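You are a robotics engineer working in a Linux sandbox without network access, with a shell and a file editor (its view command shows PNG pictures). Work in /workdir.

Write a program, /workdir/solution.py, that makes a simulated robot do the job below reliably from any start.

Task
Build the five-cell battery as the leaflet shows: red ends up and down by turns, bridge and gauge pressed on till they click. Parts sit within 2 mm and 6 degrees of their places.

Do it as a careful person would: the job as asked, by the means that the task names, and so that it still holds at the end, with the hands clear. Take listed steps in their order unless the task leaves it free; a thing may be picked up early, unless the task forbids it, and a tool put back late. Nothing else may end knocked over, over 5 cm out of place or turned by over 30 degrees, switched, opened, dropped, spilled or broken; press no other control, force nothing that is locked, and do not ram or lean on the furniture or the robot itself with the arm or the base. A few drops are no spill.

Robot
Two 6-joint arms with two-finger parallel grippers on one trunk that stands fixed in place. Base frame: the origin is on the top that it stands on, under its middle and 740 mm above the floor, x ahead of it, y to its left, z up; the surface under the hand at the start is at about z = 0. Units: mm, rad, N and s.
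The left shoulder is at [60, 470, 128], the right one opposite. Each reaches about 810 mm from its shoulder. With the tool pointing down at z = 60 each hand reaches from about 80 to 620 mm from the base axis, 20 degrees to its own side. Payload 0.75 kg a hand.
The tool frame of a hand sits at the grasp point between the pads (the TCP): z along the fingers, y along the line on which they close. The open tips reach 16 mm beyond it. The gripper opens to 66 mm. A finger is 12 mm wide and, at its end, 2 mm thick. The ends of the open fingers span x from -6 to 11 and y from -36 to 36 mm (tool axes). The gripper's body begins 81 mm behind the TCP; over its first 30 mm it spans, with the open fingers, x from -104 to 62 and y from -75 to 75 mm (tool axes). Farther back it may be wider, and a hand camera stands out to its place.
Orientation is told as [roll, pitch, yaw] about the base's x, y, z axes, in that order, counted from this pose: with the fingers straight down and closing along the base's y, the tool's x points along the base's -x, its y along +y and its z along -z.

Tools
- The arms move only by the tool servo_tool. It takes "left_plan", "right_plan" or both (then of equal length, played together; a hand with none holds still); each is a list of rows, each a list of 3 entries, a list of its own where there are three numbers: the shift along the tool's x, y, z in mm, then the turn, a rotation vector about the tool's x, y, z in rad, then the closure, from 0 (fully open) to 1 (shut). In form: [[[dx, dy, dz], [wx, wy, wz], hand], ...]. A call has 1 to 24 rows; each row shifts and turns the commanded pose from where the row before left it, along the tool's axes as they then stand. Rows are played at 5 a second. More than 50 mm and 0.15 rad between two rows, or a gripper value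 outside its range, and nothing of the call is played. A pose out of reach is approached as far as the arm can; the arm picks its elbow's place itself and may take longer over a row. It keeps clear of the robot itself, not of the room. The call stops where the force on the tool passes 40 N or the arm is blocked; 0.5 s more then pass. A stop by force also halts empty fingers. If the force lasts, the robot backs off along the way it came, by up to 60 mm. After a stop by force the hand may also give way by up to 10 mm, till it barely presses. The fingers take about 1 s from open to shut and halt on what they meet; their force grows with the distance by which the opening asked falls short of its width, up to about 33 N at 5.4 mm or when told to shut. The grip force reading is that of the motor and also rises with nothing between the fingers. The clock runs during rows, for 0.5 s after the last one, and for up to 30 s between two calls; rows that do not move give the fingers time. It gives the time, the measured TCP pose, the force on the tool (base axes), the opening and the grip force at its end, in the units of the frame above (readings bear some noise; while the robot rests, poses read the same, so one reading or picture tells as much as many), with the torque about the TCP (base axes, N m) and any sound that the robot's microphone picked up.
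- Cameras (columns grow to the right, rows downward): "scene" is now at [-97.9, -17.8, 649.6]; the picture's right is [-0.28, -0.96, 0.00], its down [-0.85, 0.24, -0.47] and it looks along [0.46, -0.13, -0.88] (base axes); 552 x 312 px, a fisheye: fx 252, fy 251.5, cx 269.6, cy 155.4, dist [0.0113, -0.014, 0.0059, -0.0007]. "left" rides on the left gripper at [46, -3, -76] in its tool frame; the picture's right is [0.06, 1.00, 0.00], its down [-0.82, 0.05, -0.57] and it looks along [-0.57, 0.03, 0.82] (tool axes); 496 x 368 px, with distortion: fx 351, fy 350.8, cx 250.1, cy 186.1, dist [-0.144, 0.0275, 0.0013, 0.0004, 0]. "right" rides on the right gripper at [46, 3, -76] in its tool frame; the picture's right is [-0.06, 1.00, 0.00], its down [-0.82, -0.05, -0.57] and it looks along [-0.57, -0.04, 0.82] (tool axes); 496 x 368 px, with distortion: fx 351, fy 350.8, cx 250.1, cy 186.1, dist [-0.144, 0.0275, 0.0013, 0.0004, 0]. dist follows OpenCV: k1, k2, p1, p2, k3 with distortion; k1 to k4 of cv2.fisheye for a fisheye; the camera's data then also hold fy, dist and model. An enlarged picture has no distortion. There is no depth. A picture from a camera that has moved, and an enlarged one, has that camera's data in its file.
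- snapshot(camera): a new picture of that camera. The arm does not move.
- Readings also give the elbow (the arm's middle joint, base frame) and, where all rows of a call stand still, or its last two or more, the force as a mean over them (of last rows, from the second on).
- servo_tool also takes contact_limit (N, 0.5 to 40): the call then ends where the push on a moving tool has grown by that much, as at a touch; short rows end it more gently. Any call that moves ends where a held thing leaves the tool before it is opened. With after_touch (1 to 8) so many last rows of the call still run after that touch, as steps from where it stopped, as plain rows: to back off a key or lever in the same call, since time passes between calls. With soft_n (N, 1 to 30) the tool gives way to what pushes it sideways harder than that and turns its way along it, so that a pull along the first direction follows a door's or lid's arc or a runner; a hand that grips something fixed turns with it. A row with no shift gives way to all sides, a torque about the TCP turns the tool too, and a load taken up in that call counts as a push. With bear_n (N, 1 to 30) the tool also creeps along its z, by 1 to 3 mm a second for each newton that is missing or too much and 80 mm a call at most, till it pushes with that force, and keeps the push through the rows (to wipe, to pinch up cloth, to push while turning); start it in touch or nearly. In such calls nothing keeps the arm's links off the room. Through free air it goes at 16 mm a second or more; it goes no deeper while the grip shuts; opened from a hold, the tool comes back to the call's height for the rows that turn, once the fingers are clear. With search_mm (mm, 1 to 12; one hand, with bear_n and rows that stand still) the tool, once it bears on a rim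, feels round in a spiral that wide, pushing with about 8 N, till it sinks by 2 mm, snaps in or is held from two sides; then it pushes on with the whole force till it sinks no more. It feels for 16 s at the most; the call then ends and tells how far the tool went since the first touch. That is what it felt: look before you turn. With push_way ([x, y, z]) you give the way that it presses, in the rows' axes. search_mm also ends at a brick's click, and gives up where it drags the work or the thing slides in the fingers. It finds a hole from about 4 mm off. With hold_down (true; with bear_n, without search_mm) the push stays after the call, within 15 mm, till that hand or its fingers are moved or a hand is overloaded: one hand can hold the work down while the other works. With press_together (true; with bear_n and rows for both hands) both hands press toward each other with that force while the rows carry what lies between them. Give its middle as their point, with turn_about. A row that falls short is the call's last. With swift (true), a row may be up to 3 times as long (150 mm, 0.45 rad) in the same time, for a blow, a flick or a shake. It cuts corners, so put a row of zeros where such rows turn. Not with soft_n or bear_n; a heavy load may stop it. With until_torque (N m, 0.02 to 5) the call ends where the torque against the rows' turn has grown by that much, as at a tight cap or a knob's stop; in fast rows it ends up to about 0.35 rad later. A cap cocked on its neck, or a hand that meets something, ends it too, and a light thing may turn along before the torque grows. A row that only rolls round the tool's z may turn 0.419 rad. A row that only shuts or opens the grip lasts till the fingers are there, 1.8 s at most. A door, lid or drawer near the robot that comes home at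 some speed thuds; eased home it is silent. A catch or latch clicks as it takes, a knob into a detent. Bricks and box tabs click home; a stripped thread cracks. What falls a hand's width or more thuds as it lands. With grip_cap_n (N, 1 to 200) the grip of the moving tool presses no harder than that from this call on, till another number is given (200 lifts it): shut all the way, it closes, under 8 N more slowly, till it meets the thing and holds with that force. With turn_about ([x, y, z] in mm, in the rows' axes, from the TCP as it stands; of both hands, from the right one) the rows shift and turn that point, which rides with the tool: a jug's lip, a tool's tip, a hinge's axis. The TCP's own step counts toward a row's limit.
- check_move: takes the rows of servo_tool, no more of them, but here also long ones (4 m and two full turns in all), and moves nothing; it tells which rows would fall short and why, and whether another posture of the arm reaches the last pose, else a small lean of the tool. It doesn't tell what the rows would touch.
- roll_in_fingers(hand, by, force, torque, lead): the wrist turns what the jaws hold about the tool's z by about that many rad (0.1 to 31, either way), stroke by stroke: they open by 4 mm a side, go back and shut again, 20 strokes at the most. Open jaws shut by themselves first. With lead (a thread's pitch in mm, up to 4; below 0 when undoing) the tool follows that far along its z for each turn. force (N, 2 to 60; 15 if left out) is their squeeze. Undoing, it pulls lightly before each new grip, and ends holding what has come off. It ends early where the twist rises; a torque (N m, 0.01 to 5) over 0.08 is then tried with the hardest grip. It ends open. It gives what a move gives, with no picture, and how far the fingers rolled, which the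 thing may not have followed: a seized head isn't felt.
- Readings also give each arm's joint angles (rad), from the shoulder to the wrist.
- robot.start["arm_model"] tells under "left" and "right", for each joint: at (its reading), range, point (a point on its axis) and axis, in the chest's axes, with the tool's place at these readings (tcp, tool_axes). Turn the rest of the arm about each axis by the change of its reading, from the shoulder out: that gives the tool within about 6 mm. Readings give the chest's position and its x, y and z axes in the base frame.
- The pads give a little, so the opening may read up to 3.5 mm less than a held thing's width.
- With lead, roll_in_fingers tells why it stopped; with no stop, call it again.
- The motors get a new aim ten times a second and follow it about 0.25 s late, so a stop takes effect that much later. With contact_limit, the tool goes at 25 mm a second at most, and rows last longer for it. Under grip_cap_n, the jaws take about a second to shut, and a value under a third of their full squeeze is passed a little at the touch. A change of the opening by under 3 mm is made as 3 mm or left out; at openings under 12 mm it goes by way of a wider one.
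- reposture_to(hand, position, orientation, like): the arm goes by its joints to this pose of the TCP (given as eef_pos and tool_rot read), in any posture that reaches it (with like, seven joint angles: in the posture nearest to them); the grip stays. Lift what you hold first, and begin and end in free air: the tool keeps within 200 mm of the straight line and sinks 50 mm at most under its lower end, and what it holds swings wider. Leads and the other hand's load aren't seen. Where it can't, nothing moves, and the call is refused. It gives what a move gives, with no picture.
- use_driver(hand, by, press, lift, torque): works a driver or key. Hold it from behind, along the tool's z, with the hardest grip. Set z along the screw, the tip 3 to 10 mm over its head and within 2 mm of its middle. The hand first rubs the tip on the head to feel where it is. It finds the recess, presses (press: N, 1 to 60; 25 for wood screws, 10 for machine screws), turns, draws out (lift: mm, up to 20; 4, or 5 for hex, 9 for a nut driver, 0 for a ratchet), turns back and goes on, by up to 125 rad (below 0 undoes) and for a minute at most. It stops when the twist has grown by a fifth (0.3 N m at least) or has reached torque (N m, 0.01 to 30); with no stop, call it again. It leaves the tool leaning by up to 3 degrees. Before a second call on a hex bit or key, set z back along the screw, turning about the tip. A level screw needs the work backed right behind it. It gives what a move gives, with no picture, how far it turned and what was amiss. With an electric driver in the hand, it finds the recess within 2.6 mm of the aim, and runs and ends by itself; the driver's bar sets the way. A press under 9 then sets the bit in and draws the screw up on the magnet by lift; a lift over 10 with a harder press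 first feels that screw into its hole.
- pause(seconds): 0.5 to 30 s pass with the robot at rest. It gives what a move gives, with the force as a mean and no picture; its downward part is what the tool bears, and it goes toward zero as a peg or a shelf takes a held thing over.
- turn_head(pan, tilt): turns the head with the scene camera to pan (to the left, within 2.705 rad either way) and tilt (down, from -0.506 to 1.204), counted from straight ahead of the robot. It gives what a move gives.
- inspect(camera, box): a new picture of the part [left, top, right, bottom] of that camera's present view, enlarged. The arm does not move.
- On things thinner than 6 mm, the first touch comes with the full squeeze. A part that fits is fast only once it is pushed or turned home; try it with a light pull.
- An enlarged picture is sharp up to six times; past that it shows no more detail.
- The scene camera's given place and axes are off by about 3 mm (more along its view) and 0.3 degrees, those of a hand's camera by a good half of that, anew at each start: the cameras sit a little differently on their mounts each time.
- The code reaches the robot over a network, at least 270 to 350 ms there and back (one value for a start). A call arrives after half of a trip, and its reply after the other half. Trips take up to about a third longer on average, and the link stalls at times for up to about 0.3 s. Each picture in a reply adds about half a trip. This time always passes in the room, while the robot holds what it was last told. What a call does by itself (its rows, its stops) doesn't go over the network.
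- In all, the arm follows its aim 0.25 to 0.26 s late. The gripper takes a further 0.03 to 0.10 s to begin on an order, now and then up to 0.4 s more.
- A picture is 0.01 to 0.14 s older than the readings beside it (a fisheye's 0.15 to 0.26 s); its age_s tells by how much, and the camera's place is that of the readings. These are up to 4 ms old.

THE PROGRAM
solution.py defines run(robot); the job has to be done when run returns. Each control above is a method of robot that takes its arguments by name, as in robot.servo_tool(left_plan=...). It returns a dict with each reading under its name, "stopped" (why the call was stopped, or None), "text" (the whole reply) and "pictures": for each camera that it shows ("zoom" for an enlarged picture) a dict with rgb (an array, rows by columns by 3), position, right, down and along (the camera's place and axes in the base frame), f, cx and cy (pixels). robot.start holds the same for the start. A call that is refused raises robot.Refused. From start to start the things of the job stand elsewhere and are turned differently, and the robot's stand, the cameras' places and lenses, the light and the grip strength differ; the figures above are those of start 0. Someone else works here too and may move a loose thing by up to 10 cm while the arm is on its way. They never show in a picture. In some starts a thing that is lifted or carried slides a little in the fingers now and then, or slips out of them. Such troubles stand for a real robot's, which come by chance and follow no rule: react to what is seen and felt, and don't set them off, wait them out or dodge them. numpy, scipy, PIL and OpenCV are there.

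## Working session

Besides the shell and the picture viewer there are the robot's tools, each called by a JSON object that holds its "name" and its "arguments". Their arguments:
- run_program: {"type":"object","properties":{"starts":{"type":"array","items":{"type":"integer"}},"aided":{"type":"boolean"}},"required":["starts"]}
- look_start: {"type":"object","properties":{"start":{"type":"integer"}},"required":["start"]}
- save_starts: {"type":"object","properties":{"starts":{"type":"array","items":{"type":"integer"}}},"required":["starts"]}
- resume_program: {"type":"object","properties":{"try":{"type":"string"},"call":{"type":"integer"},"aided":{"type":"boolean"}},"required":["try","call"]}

Start 0 reads:
time: 0.0
left_eef_pos: [396.5, 470.3, 243.7]
left_tool_rot: [0.002, 0.009, -0.003]
left_wrist_force: [-0.7, 0.0, 0.6]
left_moment: [0.02, 0.03, -0.03]
left_grip_width: 65.9
left_grasp_force: 0.0
left_joint angles: [0.0, -0.07, 0.0, 1.6, -0.002, 1.62, -0.003]
left_elbow: [98.0, 470.1, 431.1]
right_eef_pos: [355.5, -419.6, 248.2]
right_tool_rot: [-0.004, 0.005, 0.003]
right_wrist_force: [0.4, -0.1, 0.7]
right_moment: [0.02, -0.03, 0.01]
right_grip_width: 65.9
right_grasp_force: 0.1
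right_joint angles: [0.171, -0.192, 0.0, 1.716, -0.003, 1.625, 0.168]
right_elbow: [61.1, -469.9, 434.0]
chest position: [0.1, 0.0, 128.0]
chest axes: [[1.0, 0.0, 0.0], [0.0, 1.0, 0.0], [0.0, 0.0, 1.0]]
head pan, tilt: [-0.281, 1.077]
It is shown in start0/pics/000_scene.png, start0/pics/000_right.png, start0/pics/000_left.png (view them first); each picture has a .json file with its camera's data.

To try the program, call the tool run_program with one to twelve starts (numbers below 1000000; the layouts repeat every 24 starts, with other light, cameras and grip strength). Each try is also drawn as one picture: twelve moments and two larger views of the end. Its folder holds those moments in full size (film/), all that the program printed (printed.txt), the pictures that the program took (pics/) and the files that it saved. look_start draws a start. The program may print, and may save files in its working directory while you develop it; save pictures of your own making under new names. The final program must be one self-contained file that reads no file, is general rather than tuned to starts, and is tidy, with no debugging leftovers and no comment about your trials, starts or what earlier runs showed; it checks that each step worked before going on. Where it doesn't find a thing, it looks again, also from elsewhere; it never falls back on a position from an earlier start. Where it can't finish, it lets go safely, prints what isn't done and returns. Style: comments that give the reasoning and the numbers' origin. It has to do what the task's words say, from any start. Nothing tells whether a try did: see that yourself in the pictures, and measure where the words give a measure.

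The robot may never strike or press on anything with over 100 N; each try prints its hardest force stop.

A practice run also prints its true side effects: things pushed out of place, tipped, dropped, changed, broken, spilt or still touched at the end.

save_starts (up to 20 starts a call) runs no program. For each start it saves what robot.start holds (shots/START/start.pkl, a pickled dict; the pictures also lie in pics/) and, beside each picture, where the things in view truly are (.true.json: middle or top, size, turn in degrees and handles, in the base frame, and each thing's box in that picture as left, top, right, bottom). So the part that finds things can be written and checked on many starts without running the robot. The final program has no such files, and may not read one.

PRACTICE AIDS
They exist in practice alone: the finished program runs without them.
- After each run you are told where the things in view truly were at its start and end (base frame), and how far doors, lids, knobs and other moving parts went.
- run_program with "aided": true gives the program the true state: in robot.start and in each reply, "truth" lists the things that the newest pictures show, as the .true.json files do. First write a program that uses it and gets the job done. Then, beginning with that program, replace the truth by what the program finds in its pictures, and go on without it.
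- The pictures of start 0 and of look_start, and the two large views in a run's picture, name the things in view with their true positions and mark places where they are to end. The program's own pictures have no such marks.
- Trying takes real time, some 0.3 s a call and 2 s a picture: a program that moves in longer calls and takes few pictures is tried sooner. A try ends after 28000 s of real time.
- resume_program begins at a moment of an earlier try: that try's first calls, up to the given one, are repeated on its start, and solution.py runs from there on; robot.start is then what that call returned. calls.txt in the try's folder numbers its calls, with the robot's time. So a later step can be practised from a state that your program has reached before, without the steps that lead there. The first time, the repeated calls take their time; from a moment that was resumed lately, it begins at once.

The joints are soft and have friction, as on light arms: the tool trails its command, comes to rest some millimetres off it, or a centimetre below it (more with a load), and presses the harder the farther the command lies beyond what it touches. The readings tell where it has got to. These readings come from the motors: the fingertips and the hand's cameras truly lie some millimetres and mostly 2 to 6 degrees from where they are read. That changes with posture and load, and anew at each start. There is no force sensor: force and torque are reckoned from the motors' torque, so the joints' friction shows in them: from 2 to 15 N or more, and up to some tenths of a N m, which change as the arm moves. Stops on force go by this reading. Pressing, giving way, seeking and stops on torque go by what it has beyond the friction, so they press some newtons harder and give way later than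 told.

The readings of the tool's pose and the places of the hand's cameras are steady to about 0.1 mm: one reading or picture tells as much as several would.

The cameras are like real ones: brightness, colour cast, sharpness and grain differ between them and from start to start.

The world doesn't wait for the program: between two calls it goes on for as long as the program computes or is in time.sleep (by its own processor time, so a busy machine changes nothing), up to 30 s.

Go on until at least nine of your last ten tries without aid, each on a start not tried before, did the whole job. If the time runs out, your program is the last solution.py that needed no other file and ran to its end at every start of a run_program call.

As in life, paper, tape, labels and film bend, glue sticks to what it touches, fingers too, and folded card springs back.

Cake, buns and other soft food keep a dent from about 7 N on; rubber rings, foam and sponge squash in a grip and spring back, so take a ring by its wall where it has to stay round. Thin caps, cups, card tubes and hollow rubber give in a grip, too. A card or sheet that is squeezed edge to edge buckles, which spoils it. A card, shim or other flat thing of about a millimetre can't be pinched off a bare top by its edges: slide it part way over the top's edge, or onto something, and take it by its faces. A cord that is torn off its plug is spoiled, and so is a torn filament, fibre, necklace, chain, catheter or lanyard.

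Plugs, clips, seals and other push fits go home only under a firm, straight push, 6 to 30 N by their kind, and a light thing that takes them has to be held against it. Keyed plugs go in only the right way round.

```bash
cd /workdir; ls -laR . | head -50; cat start0/pics/*.json; nproc; free -g; python3 -c "import cv2, scipy, numpy; print(cv2.__version__, scipy.__version__, numpy.__version__)"
```

```text
.:
total 16
drwxr-xr-x  4 agent agent 4096 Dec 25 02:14 .
drwxr-xr-x 22 root  root  4096 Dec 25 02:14 ..
drwxr-xr-x  2 agent agent 4096 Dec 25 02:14 pics
drwxr-xr-x  3 agent agent 4096 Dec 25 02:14 start0

./pics:
total 8
drwxr-xr-x 2 agent agent 4096 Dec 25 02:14 .
drwxr-xr-x 4 agent agent 4096 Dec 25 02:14 ..

./start0:
total 12
drwxr-xr-x 3 agent agent 4096 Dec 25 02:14 .
drwxr-xr-x 4 agent agent 4096 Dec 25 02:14 ..
drwxr-xr-x 2 agent agent 4096 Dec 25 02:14 pics

./start0/pics:
total 724
drwxr-xr-x 2 agent agent   4096 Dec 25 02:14 .
drwxr-xr-x 3 agent agent   4096 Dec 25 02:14 ..
-rw-r--r-- 1 agent agent    269 Jan  1  1970 000_left.json
-rw-r--r-- 1 agent agent 191075 Jan  1  1970 000_left.png
-rw-r--r-- 1 agent agent    274 Jan  1  1970 000_right.json
-rw-r--r-- 1 agent agent 251148 Jan  1  1970 000_right.png
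-rw-r--r-- 1 agent agent    271 Jan  1  1970 000_scene.json
-rw-r--r-- 1 agent agent 270447 Jan  1  1970 000_scene.png
{"position": [350.8, 467.2, 319.6], "right": [-0.0562, 0.9984, 0.0039], "down": [0.8219, 0.044, 0.568], "along": [0.5669, 0.0352, -0.823], "f": 351.0, "cx": 250.1, "cy": 186.1, "fy": 350.8, "dist": [-0.144, 0.0275, 0.0013, 0.0004, 0], "model": "radial", "age_s": 0.125}{"position": [309.0, -416.7, 324.6], "right": [0.0579, 0.9984, -0.0028], "down": [0.8199, -0.046, 0.5707], "along": [0.5695, -0.0354, -0.8212], "f": 351.0, "cx": 250.1, "cy": 186.1, "fy": 350.8, "dist": [-0.144, 0.0275, 0.0013, 0.0004, 0], "model": "radial", "age_s": 0.111}{"position": [-97.9, -17.8, 649.6], "right": [-0.2766, -0.961, 0.0], "down": [-0.8461, 0.2435, -0.4742], "along": [0.4557, -0.1311, -0.8804], "f": 252.0, "cx": 269.6, "cy": 155.4, "fy": 251.5, "dist": [0.0113, -0.014, 0.0059, -0.0007], "model": "fisheye", "age_s": 0.229}2
               total        used        free      shared  buff/cache   available
Mem:               3           0           3           0           0           3
Swap:              0           0           0
4.12.0 1.16.1 2.3.5
```

View /workdir/start0/pics/000_scene.png

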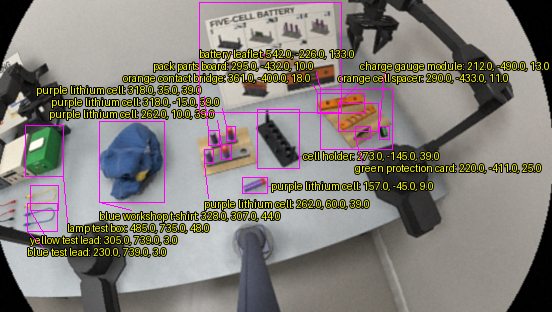

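View /workdir/start0/pics/000_right.png

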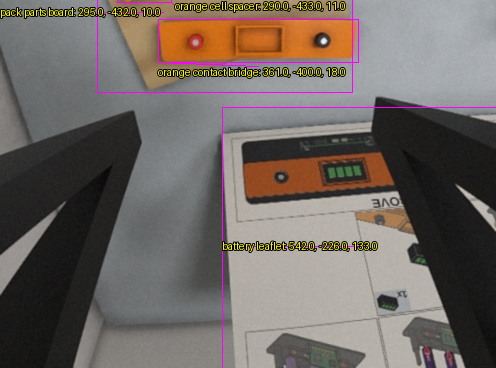

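View /workdir/start0/pics/000_left.png

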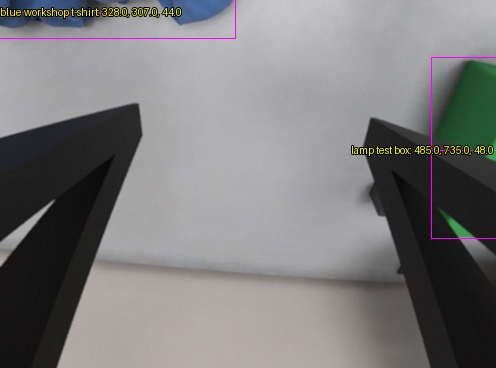

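{"name": "save_starts", "arguments": {"starts": [0,1,2,3,4,5,6,7,8,9,10,11]}}

```text
shots/0: start.pkl, pics/000_scene.true.json, pics/000_right.true.json, pics/000_left.true.json
shots/1: start.pkl, pics/000_scene.true.json, pics/000_right.true.json, pics/000_left.true.json
shots/2: start.pkl, pics/000_scene.true.json, pics/000_right.true.json, pics/000_left.true.json
shots/3: start.pkl, pics/000_scene.true.json, pics/000_right.true.json, pics/000_left.true.json
shots/4: start.pkl, pics/000_scene.true.json, pics/000_right.true.json, pics/000_left.true.json
shots/5: start.pkl, pics/000_scene.true.json, pics/000_right.true.json, pics/000_left.true.json
shots/6: start.pkl, pics/000_scene.true.json, pics/000_right.true.json, pics/000_left.true.json
shots/7: start.pkl, pics/000_scene.true.json, pics/000_right.true.json, pics/000_left.true.json
shots/8: start.pkl, pics/000_scene.true.json, pics/000_right.true.json, pics/000_left.true.json
shots/9: start.pkl, pics/000_scene.true.json, pics/000_right.true.json, pics/000_left.true.json
shots/10: start.pkl, pics/000_scene.true.json, pics/000_right.true.json, pics/000_left.true.json
shots/11: start.pkl, pics/000_scene.true.json, pics/000_right.true.json, pics/000_left.true.json
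```

{"name": "save_starts", "arguments": {"starts": [12,13,14,15,16,17,18,19,20,21,22,23]}}

```text
shots/12: start.pkl, pics/000_scene.true.json, pics/000_right.true.json, pics/000_left.true.json
shots/13: start.pkl, pics/000_scene.true.json, pics/000_right.true.json, pics/000_left.true.json
shots/14: start.pkl, pics/000_scene.true.json, pics/000_right.true.json, pics/000_left.true.json
shots/15: start.pkl, pics/000_scene.true.json, pics/000_right.true.json, pics/000_left.true.json
shots/16: start.pkl, pics/000_scene.true.json, pics/000_right.true.json, pics/000_left.true.json
shots/17: start.pkl, pics/000_scene.true.json, pics/000_right.true.json, pics/000_left.true.json
shots/18: start.pkl, pics/000_scene.true.json, pics/000_right.true.json, pics/000_left.true.json
shots/19: start.pkl, pics/000_scene.true.json, pics/000_right.true.json, pics/000_left.true.json
shots/20: start.pkl, pics/000_scene.true.json, pics/000_right.true.json, pics/000_left.true.json
shots/21: start.pkl, pics/000_scene.true.json, pics/000_right.true.json, pics/000_left.true.json
shots/22: start.pkl, pics/000_scene.true.json, pics/000_right.true.json, pics/000_left.true.json
shots/23: start.pkl, pics/000_scene.true.json, pics/000_right.true.json, pics/000_left.true.json
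```

```bash
cd /workdir; ls shots/0/pics; cat shots/0/pics/000_scene.true.json; echo; python3 -c "
import pickle
d=pickle.load(open('shots/0/start.pkl','rb'))
for k,v in d.items():
    if k=='pictures':
        for c,p in v.items():
            print(c,{a:(b if a!='rgb' else b.shape) for a,b in p.items()})
    else: print(k,':',v)
"
```

```text
000_left.json
000_left.png
000_left.true.json
000_right.json
000_right.png
000_right.true.json
000_scene.json
000_scene.png
000_scene.true.json
{"time_s": 0.0, "things": [{"name": "cell holder", "centre": [273.0, -145.0, 39.0], "size": [164.0, 60.0, 78.0], "yaw": -166.0, "tilt": 0, "foot_top_z": [0.0, 78.0], "box": [257, 109, 299, 168]}, {"name": "green protection card", "centre": [220.0, -411.0, 25.0], "size": [56.0, 6.0, 38.0], "yaw": -75.0, "tilt": 2, "foot_top_z": [6.0, 44.0], "box": [355, 126, 370, 138]}, {"name": "purple lithium cell", "centre": [262.0, 10.0, 39.0], "size": [18.0, 18.0, 65.0], "yaw": -90.0, "tilt": 0, "foot_top_z": [6.0, 71.0], "box": [221, 144, 231, 159]}, {"name": "purple lithium cell", "centre": [262.0, 60.0, 39.0], "size": [18.0, 18.0, 65.0], "yaw": -90.0, "tilt": 180, "foot_top_z": [6.0, 71.0], "box": [204, 149, 213, 163]}, {"name": "purple lithium cell", "centre": [318.0, -15.0, 39.0], "size": [18.0, 18.0, 65.0], "yaw": -90.0, "tilt": 0, "foot_top_z": [6.0, 71.0], "box": [226, 126, 235, 141]}, {"name": "purple lithium cell", "centre": [318.0, 35.0, 39.0], "size": [18.0, 18.0, 65.0], "yaw": -90.0, "tilt": 180, "foot_top_z": [6.0, 71.0], "box": [208, 130, 219, 145]}, {"name": "purple lithium cell", "centre": [157.0, -45.0, 9.0], "size": [18.0, 18.0, 65.0], "yaw": -171.0, "tilt": 90, "foot_top_z": [-4.0, 22.0], "box": [242, 177, 267, 193]}, {"name": "orange cell spacer", "centre": [290.0, -433.0, 11.0],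 "size": [160.0, 28.0, 9.0], "yaw": -75.0, "tilt": 0, "foot_top_z": [6.0, 15.0], "box": [338, 103, 378, 131]}, {"name": "orange contact bridge", "centre": [361.0, -400.0, 18.0], "size": [164.0, 32.0, 23.0], "yaw": 88.0, "tilt": 0, "foot_top_z": [6.0, 29.0], "box": [317, 93, 364, 113]}, {"name": "charge gauge module", "centre": [212.0, -490.0, 13.0], "size": [34.0, 18.0, 18.0], "yaw": -4.0, "tilt": 13, "foot_top_z": [0.0, 26.0], "box": [379, 126, 389, 139]}, {"name": "pack parts board", "centre": [295.0, -432.0, 10.0], "size": [190.0, 170.0, 20.0], "yaw": -75.0, "tilt": 0, "foot_top_z": [0.0, 20.0], "box": [320, 89, 392, 149]}, {"name": "blue workshop t-shirt", "centre": [328.0, 307.0, 44.0], "corners": [[243.0, 408.0, 2.0], [265.0, 232.0, 61.0], [418.0, 236.0, 3.0], [393.0, 455.0, 7.0]], "top_z": 144.0, "own_corners": [[422.0, 316.0, 4.0], [318.0, 288.0, 2.0], [409.0, 436.0, 12.0], [397.0, 248.0, 1.0]], "lies_open": 0.12, "neck": [218.0, 340.0, 4.0], "box": [99, 121, 164, 202]}, {"name": "battery leaflet", "centre": [542.0, -226.0, 133.0], "size": [420.0, 193.0, 265.0], "yaw": -89.0, "tilt": 0, "foot_top_z": [0.0, 265.0], "box": [199, 2, 341, 112]}, {"name": "lamp test box", "centre": [485.0, 735.0, 48.0], "size": [120.0, 150.0, 95.0], "yaw": -90.0, "tilt": 0, "foot_top_z": [0.0, 95.0], "box": [25, 125, 63, 176]}, {"name": "yellow test lead", "centre": [305.0, 739.0, 3.0], "corners": [[285.0, 815.0, 6.0], [294.0, 673.0, 2.0], [323.0, 679.0, 2.0], [325.0, 815.0, 6.0]], "top_z": 6.0, "box": [30, 185, 58, 210]}, {"name": "blue test lead", "centre": [230.0, 739.0, 3.0], "corners": [[210.0, 815.0, 6.0], [213.0, 680.0, 2.0], [242.0, 679.0, 2.0], [250.0, 815.0, 6.0]], "top_z": 6.0, "box": [27, 203, 57, 231]}]}
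stopped : None
text : time: 0.0
left_eef_pos: [396.5, 470.3, 243.7]
left_tool_rot: [0.002, 0.009, -0.003]
left_wrist_force: [-0.7, 0.0, 0.6]
left_moment: [0.02, 0.03, -0.03]
left_grip_width: 65.9
left_grasp_force: 0.0
left_joint angles: [0.0, -0.07, 0.0, 1.6, -0.002, 1.62, -0.003]
left_elbow: [98.0, 470.1, 431.1]
right_eef_pos: [355.5, -419.6, 248.2]
right_tool_rot: [-0.004, 0.005, 0.003]
right_wrist_force: [0.4, -0.1, 0.7]
right_moment: [0.02, -0.03, 0.01]
right_grip_width: 65.9
right_grasp_force: 0.1
right_joint angles: [0.171, -0.192, 0.0, 1.716, -0.003, 1.625, 0.168]
right_elbow: [61.1, -469.9, 434.0]
chest position: [0.1, 0.0, 128.0]
chest axes: [[1.0, 0.0, 0.0], [0.0, 1.0, 0.0], [0.0, 0.0, 1.0]]
head pan, tilt: [-0.281, 1.077]
time : 0.0
left_eef_pos : [396.5, 470.3, 243.7]
left_tool_rot : [0.002, 0.009, -0.003]
left_wrist_force : [-0.7, 0.0, 0.6]
left_moment : [0.02, 0.03, -0.03]
left_grip_width : 65.9
left_grasp_force : 0.0
left_joint angles : [0.0, -0.07, 0.0, 1.6, -0.002, 1.62, -0.003]
left_elbow : [98.0, 470.1, 431.1]
right_eef_pos : [355.5, -419.6, 248.2]
right_tool_rot : [-0.004, 0.005, 0.003]
right_wrist_force : [0.4, -0.1, 0.7]
right_moment : [0.02, -0.03, 0.01]
right_grip_width : 65.9
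right_grasp_force : 0.1
right_joint angles : [0.171, -0.192, 0.0, 1.716, -0.003, 1.625, 0.168]
right_elbow : [61.1, -469.9, 434.0]
chest position : [0.1, 0.0, 128.0]
chest axes : [[1.0, 0.0, 0.0], [0.0, 1.0, 0.0], [0.0, 0.0, 1.0]]
head pan, tilt : [-0.281, 1.077]
scene {'position': array([-97.9, -17.8, 649.6]), 'right': array([-0.2766, -0.961 ,  0.    ]), 'down': array([-0.8461,  0.2435, -0.4742]), 'along': array([ 0.4557, -0.1311, -0.8804]), 'f': 252.0, 'cx': 269.6, 'cy': 155.4, 'fy': 251.5, 'dist': array([ 0.0113, -0.014 ,  0.0059, -0.0007]), 'model': 'fisheye', 'age_s': 0.229, 'rgb': (312, 552, 3)}
right {'position': array([ 309. , -416.7,  324.6]), 'right': array([ 0.0579,  0.9984, -0.0028]), 'down': array([ 0.8199, -0.046 ,  0.5707]), 'along': array([ 0.5695, -0.0354, -0.8212]), 'f': 351.0, 'cx': 250.1, 'cy': 186.1, 'fy': 350.8, 'dist': array([-0.144 ,  0.0275,  0.0013,  0.0004,  0.    ]), 'model': 'radial', 'age_s': 0.111, 'rgb': (368, 496, 3)}
left {'position': array([350.8, 467.2, 319.6]), 'right': array([-0.0562,  0.9984,  0.0039]), 'down': array([0.8219, 0.044 , 0.568 ]), 'along': array([ 0.5669,  0.0352, -0.823 ]), 'f': 351.0, 'cx': 250.1, 'cy': 186.1, 'fy': 350.8, 'dist': array([-0.144 ,  0.0275,  0.0013,  0.0004,  0.    ]), 'model': 'radial', 'age_s': 0.125, 'rgb': (368, 496, 3)}
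arm_model : {'left': {'at': [0.0, -0.06999, 0.0, 1.60134, -0.00157, 1.61984, -0.00384], 'range': [[-3.05433, 3.05433], [-1.81514, 1.22173], [0.0, 0.0], [0.03491, 3.10669], [-3.05433, 3.05433], [-1.8326, 2.19911], [-3.05433, 3.05433]], 'point': [[60.0, 470.0, -48.0], [60.0, 470.0, 0.0], [60.0, 470.0, 0.0], [98.4, 470.0, 303.5], [298.3, 470.0, 311.3], [398.2, 470.0, 315.3], [397.2, 470.2, 210.6]], 'axis': [[0.0, 0.0, -1.0], [0.0, 1.0, 0.0], [0.0, 0.0, 0.0], [0.0, 1.0, 0.0], [-0.9992, 0.0, -0.0394], [0.0, 1.0, 0.0016], [0.0096, -0.0016, 1.0]], 'slides': [False, False, False, False, False, False, False], 'tcp': [396.4, 470.3, 115.6], 'tool_axes': [[-1.0, 0.003, 0.0088], [0.003, 1.0, 0.0016], [-0.0088, 0.0016, -1.0]]}, 'right': {'at': [0.17069, -0.19129, 0.0, 1.71514, -0.00279, 1.62455, 0.16703], 'range': [[-3.05433, 3.05433], [-1.81514, 1.22173], [0.0, 0.0], [0.03491, 3.10669], [-3.05433, 3.05433], [-1.8326, 2.19911], [-3.05433, 3.05433]], 'point': [[60.0, -470.0, -48.0], [60.0, -470.0, 0.0], [60.0, -470.0, 0.0], [61.4, -469.8, 305.9], [258.3, -435.8, 315.3], [356.7, -418.8, 320.0], [356.1, -419.3, 215.2]], 'axis': [[0.0, 0.0, 1.0], [-0.1699, 0.9855, 0.0], [0.0, 0.0, 0.0], [-0.1699, 0.9855, 0.0], [0.9844, 0.1697, 0.0469], [-0.1698, 0.9855, -0.0028], [-0.0063, -0.004, -1.0]], 'slides': [False, False, False, False, False, False, False], 'tcp': [355.5, -419.6, 120.2], 'tool_axes': [[-1.0, -0.0027, 0.0055], [-0.0027, 1.0, -0.004], [-0.0055, -0.004, -1.0]]}}
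```

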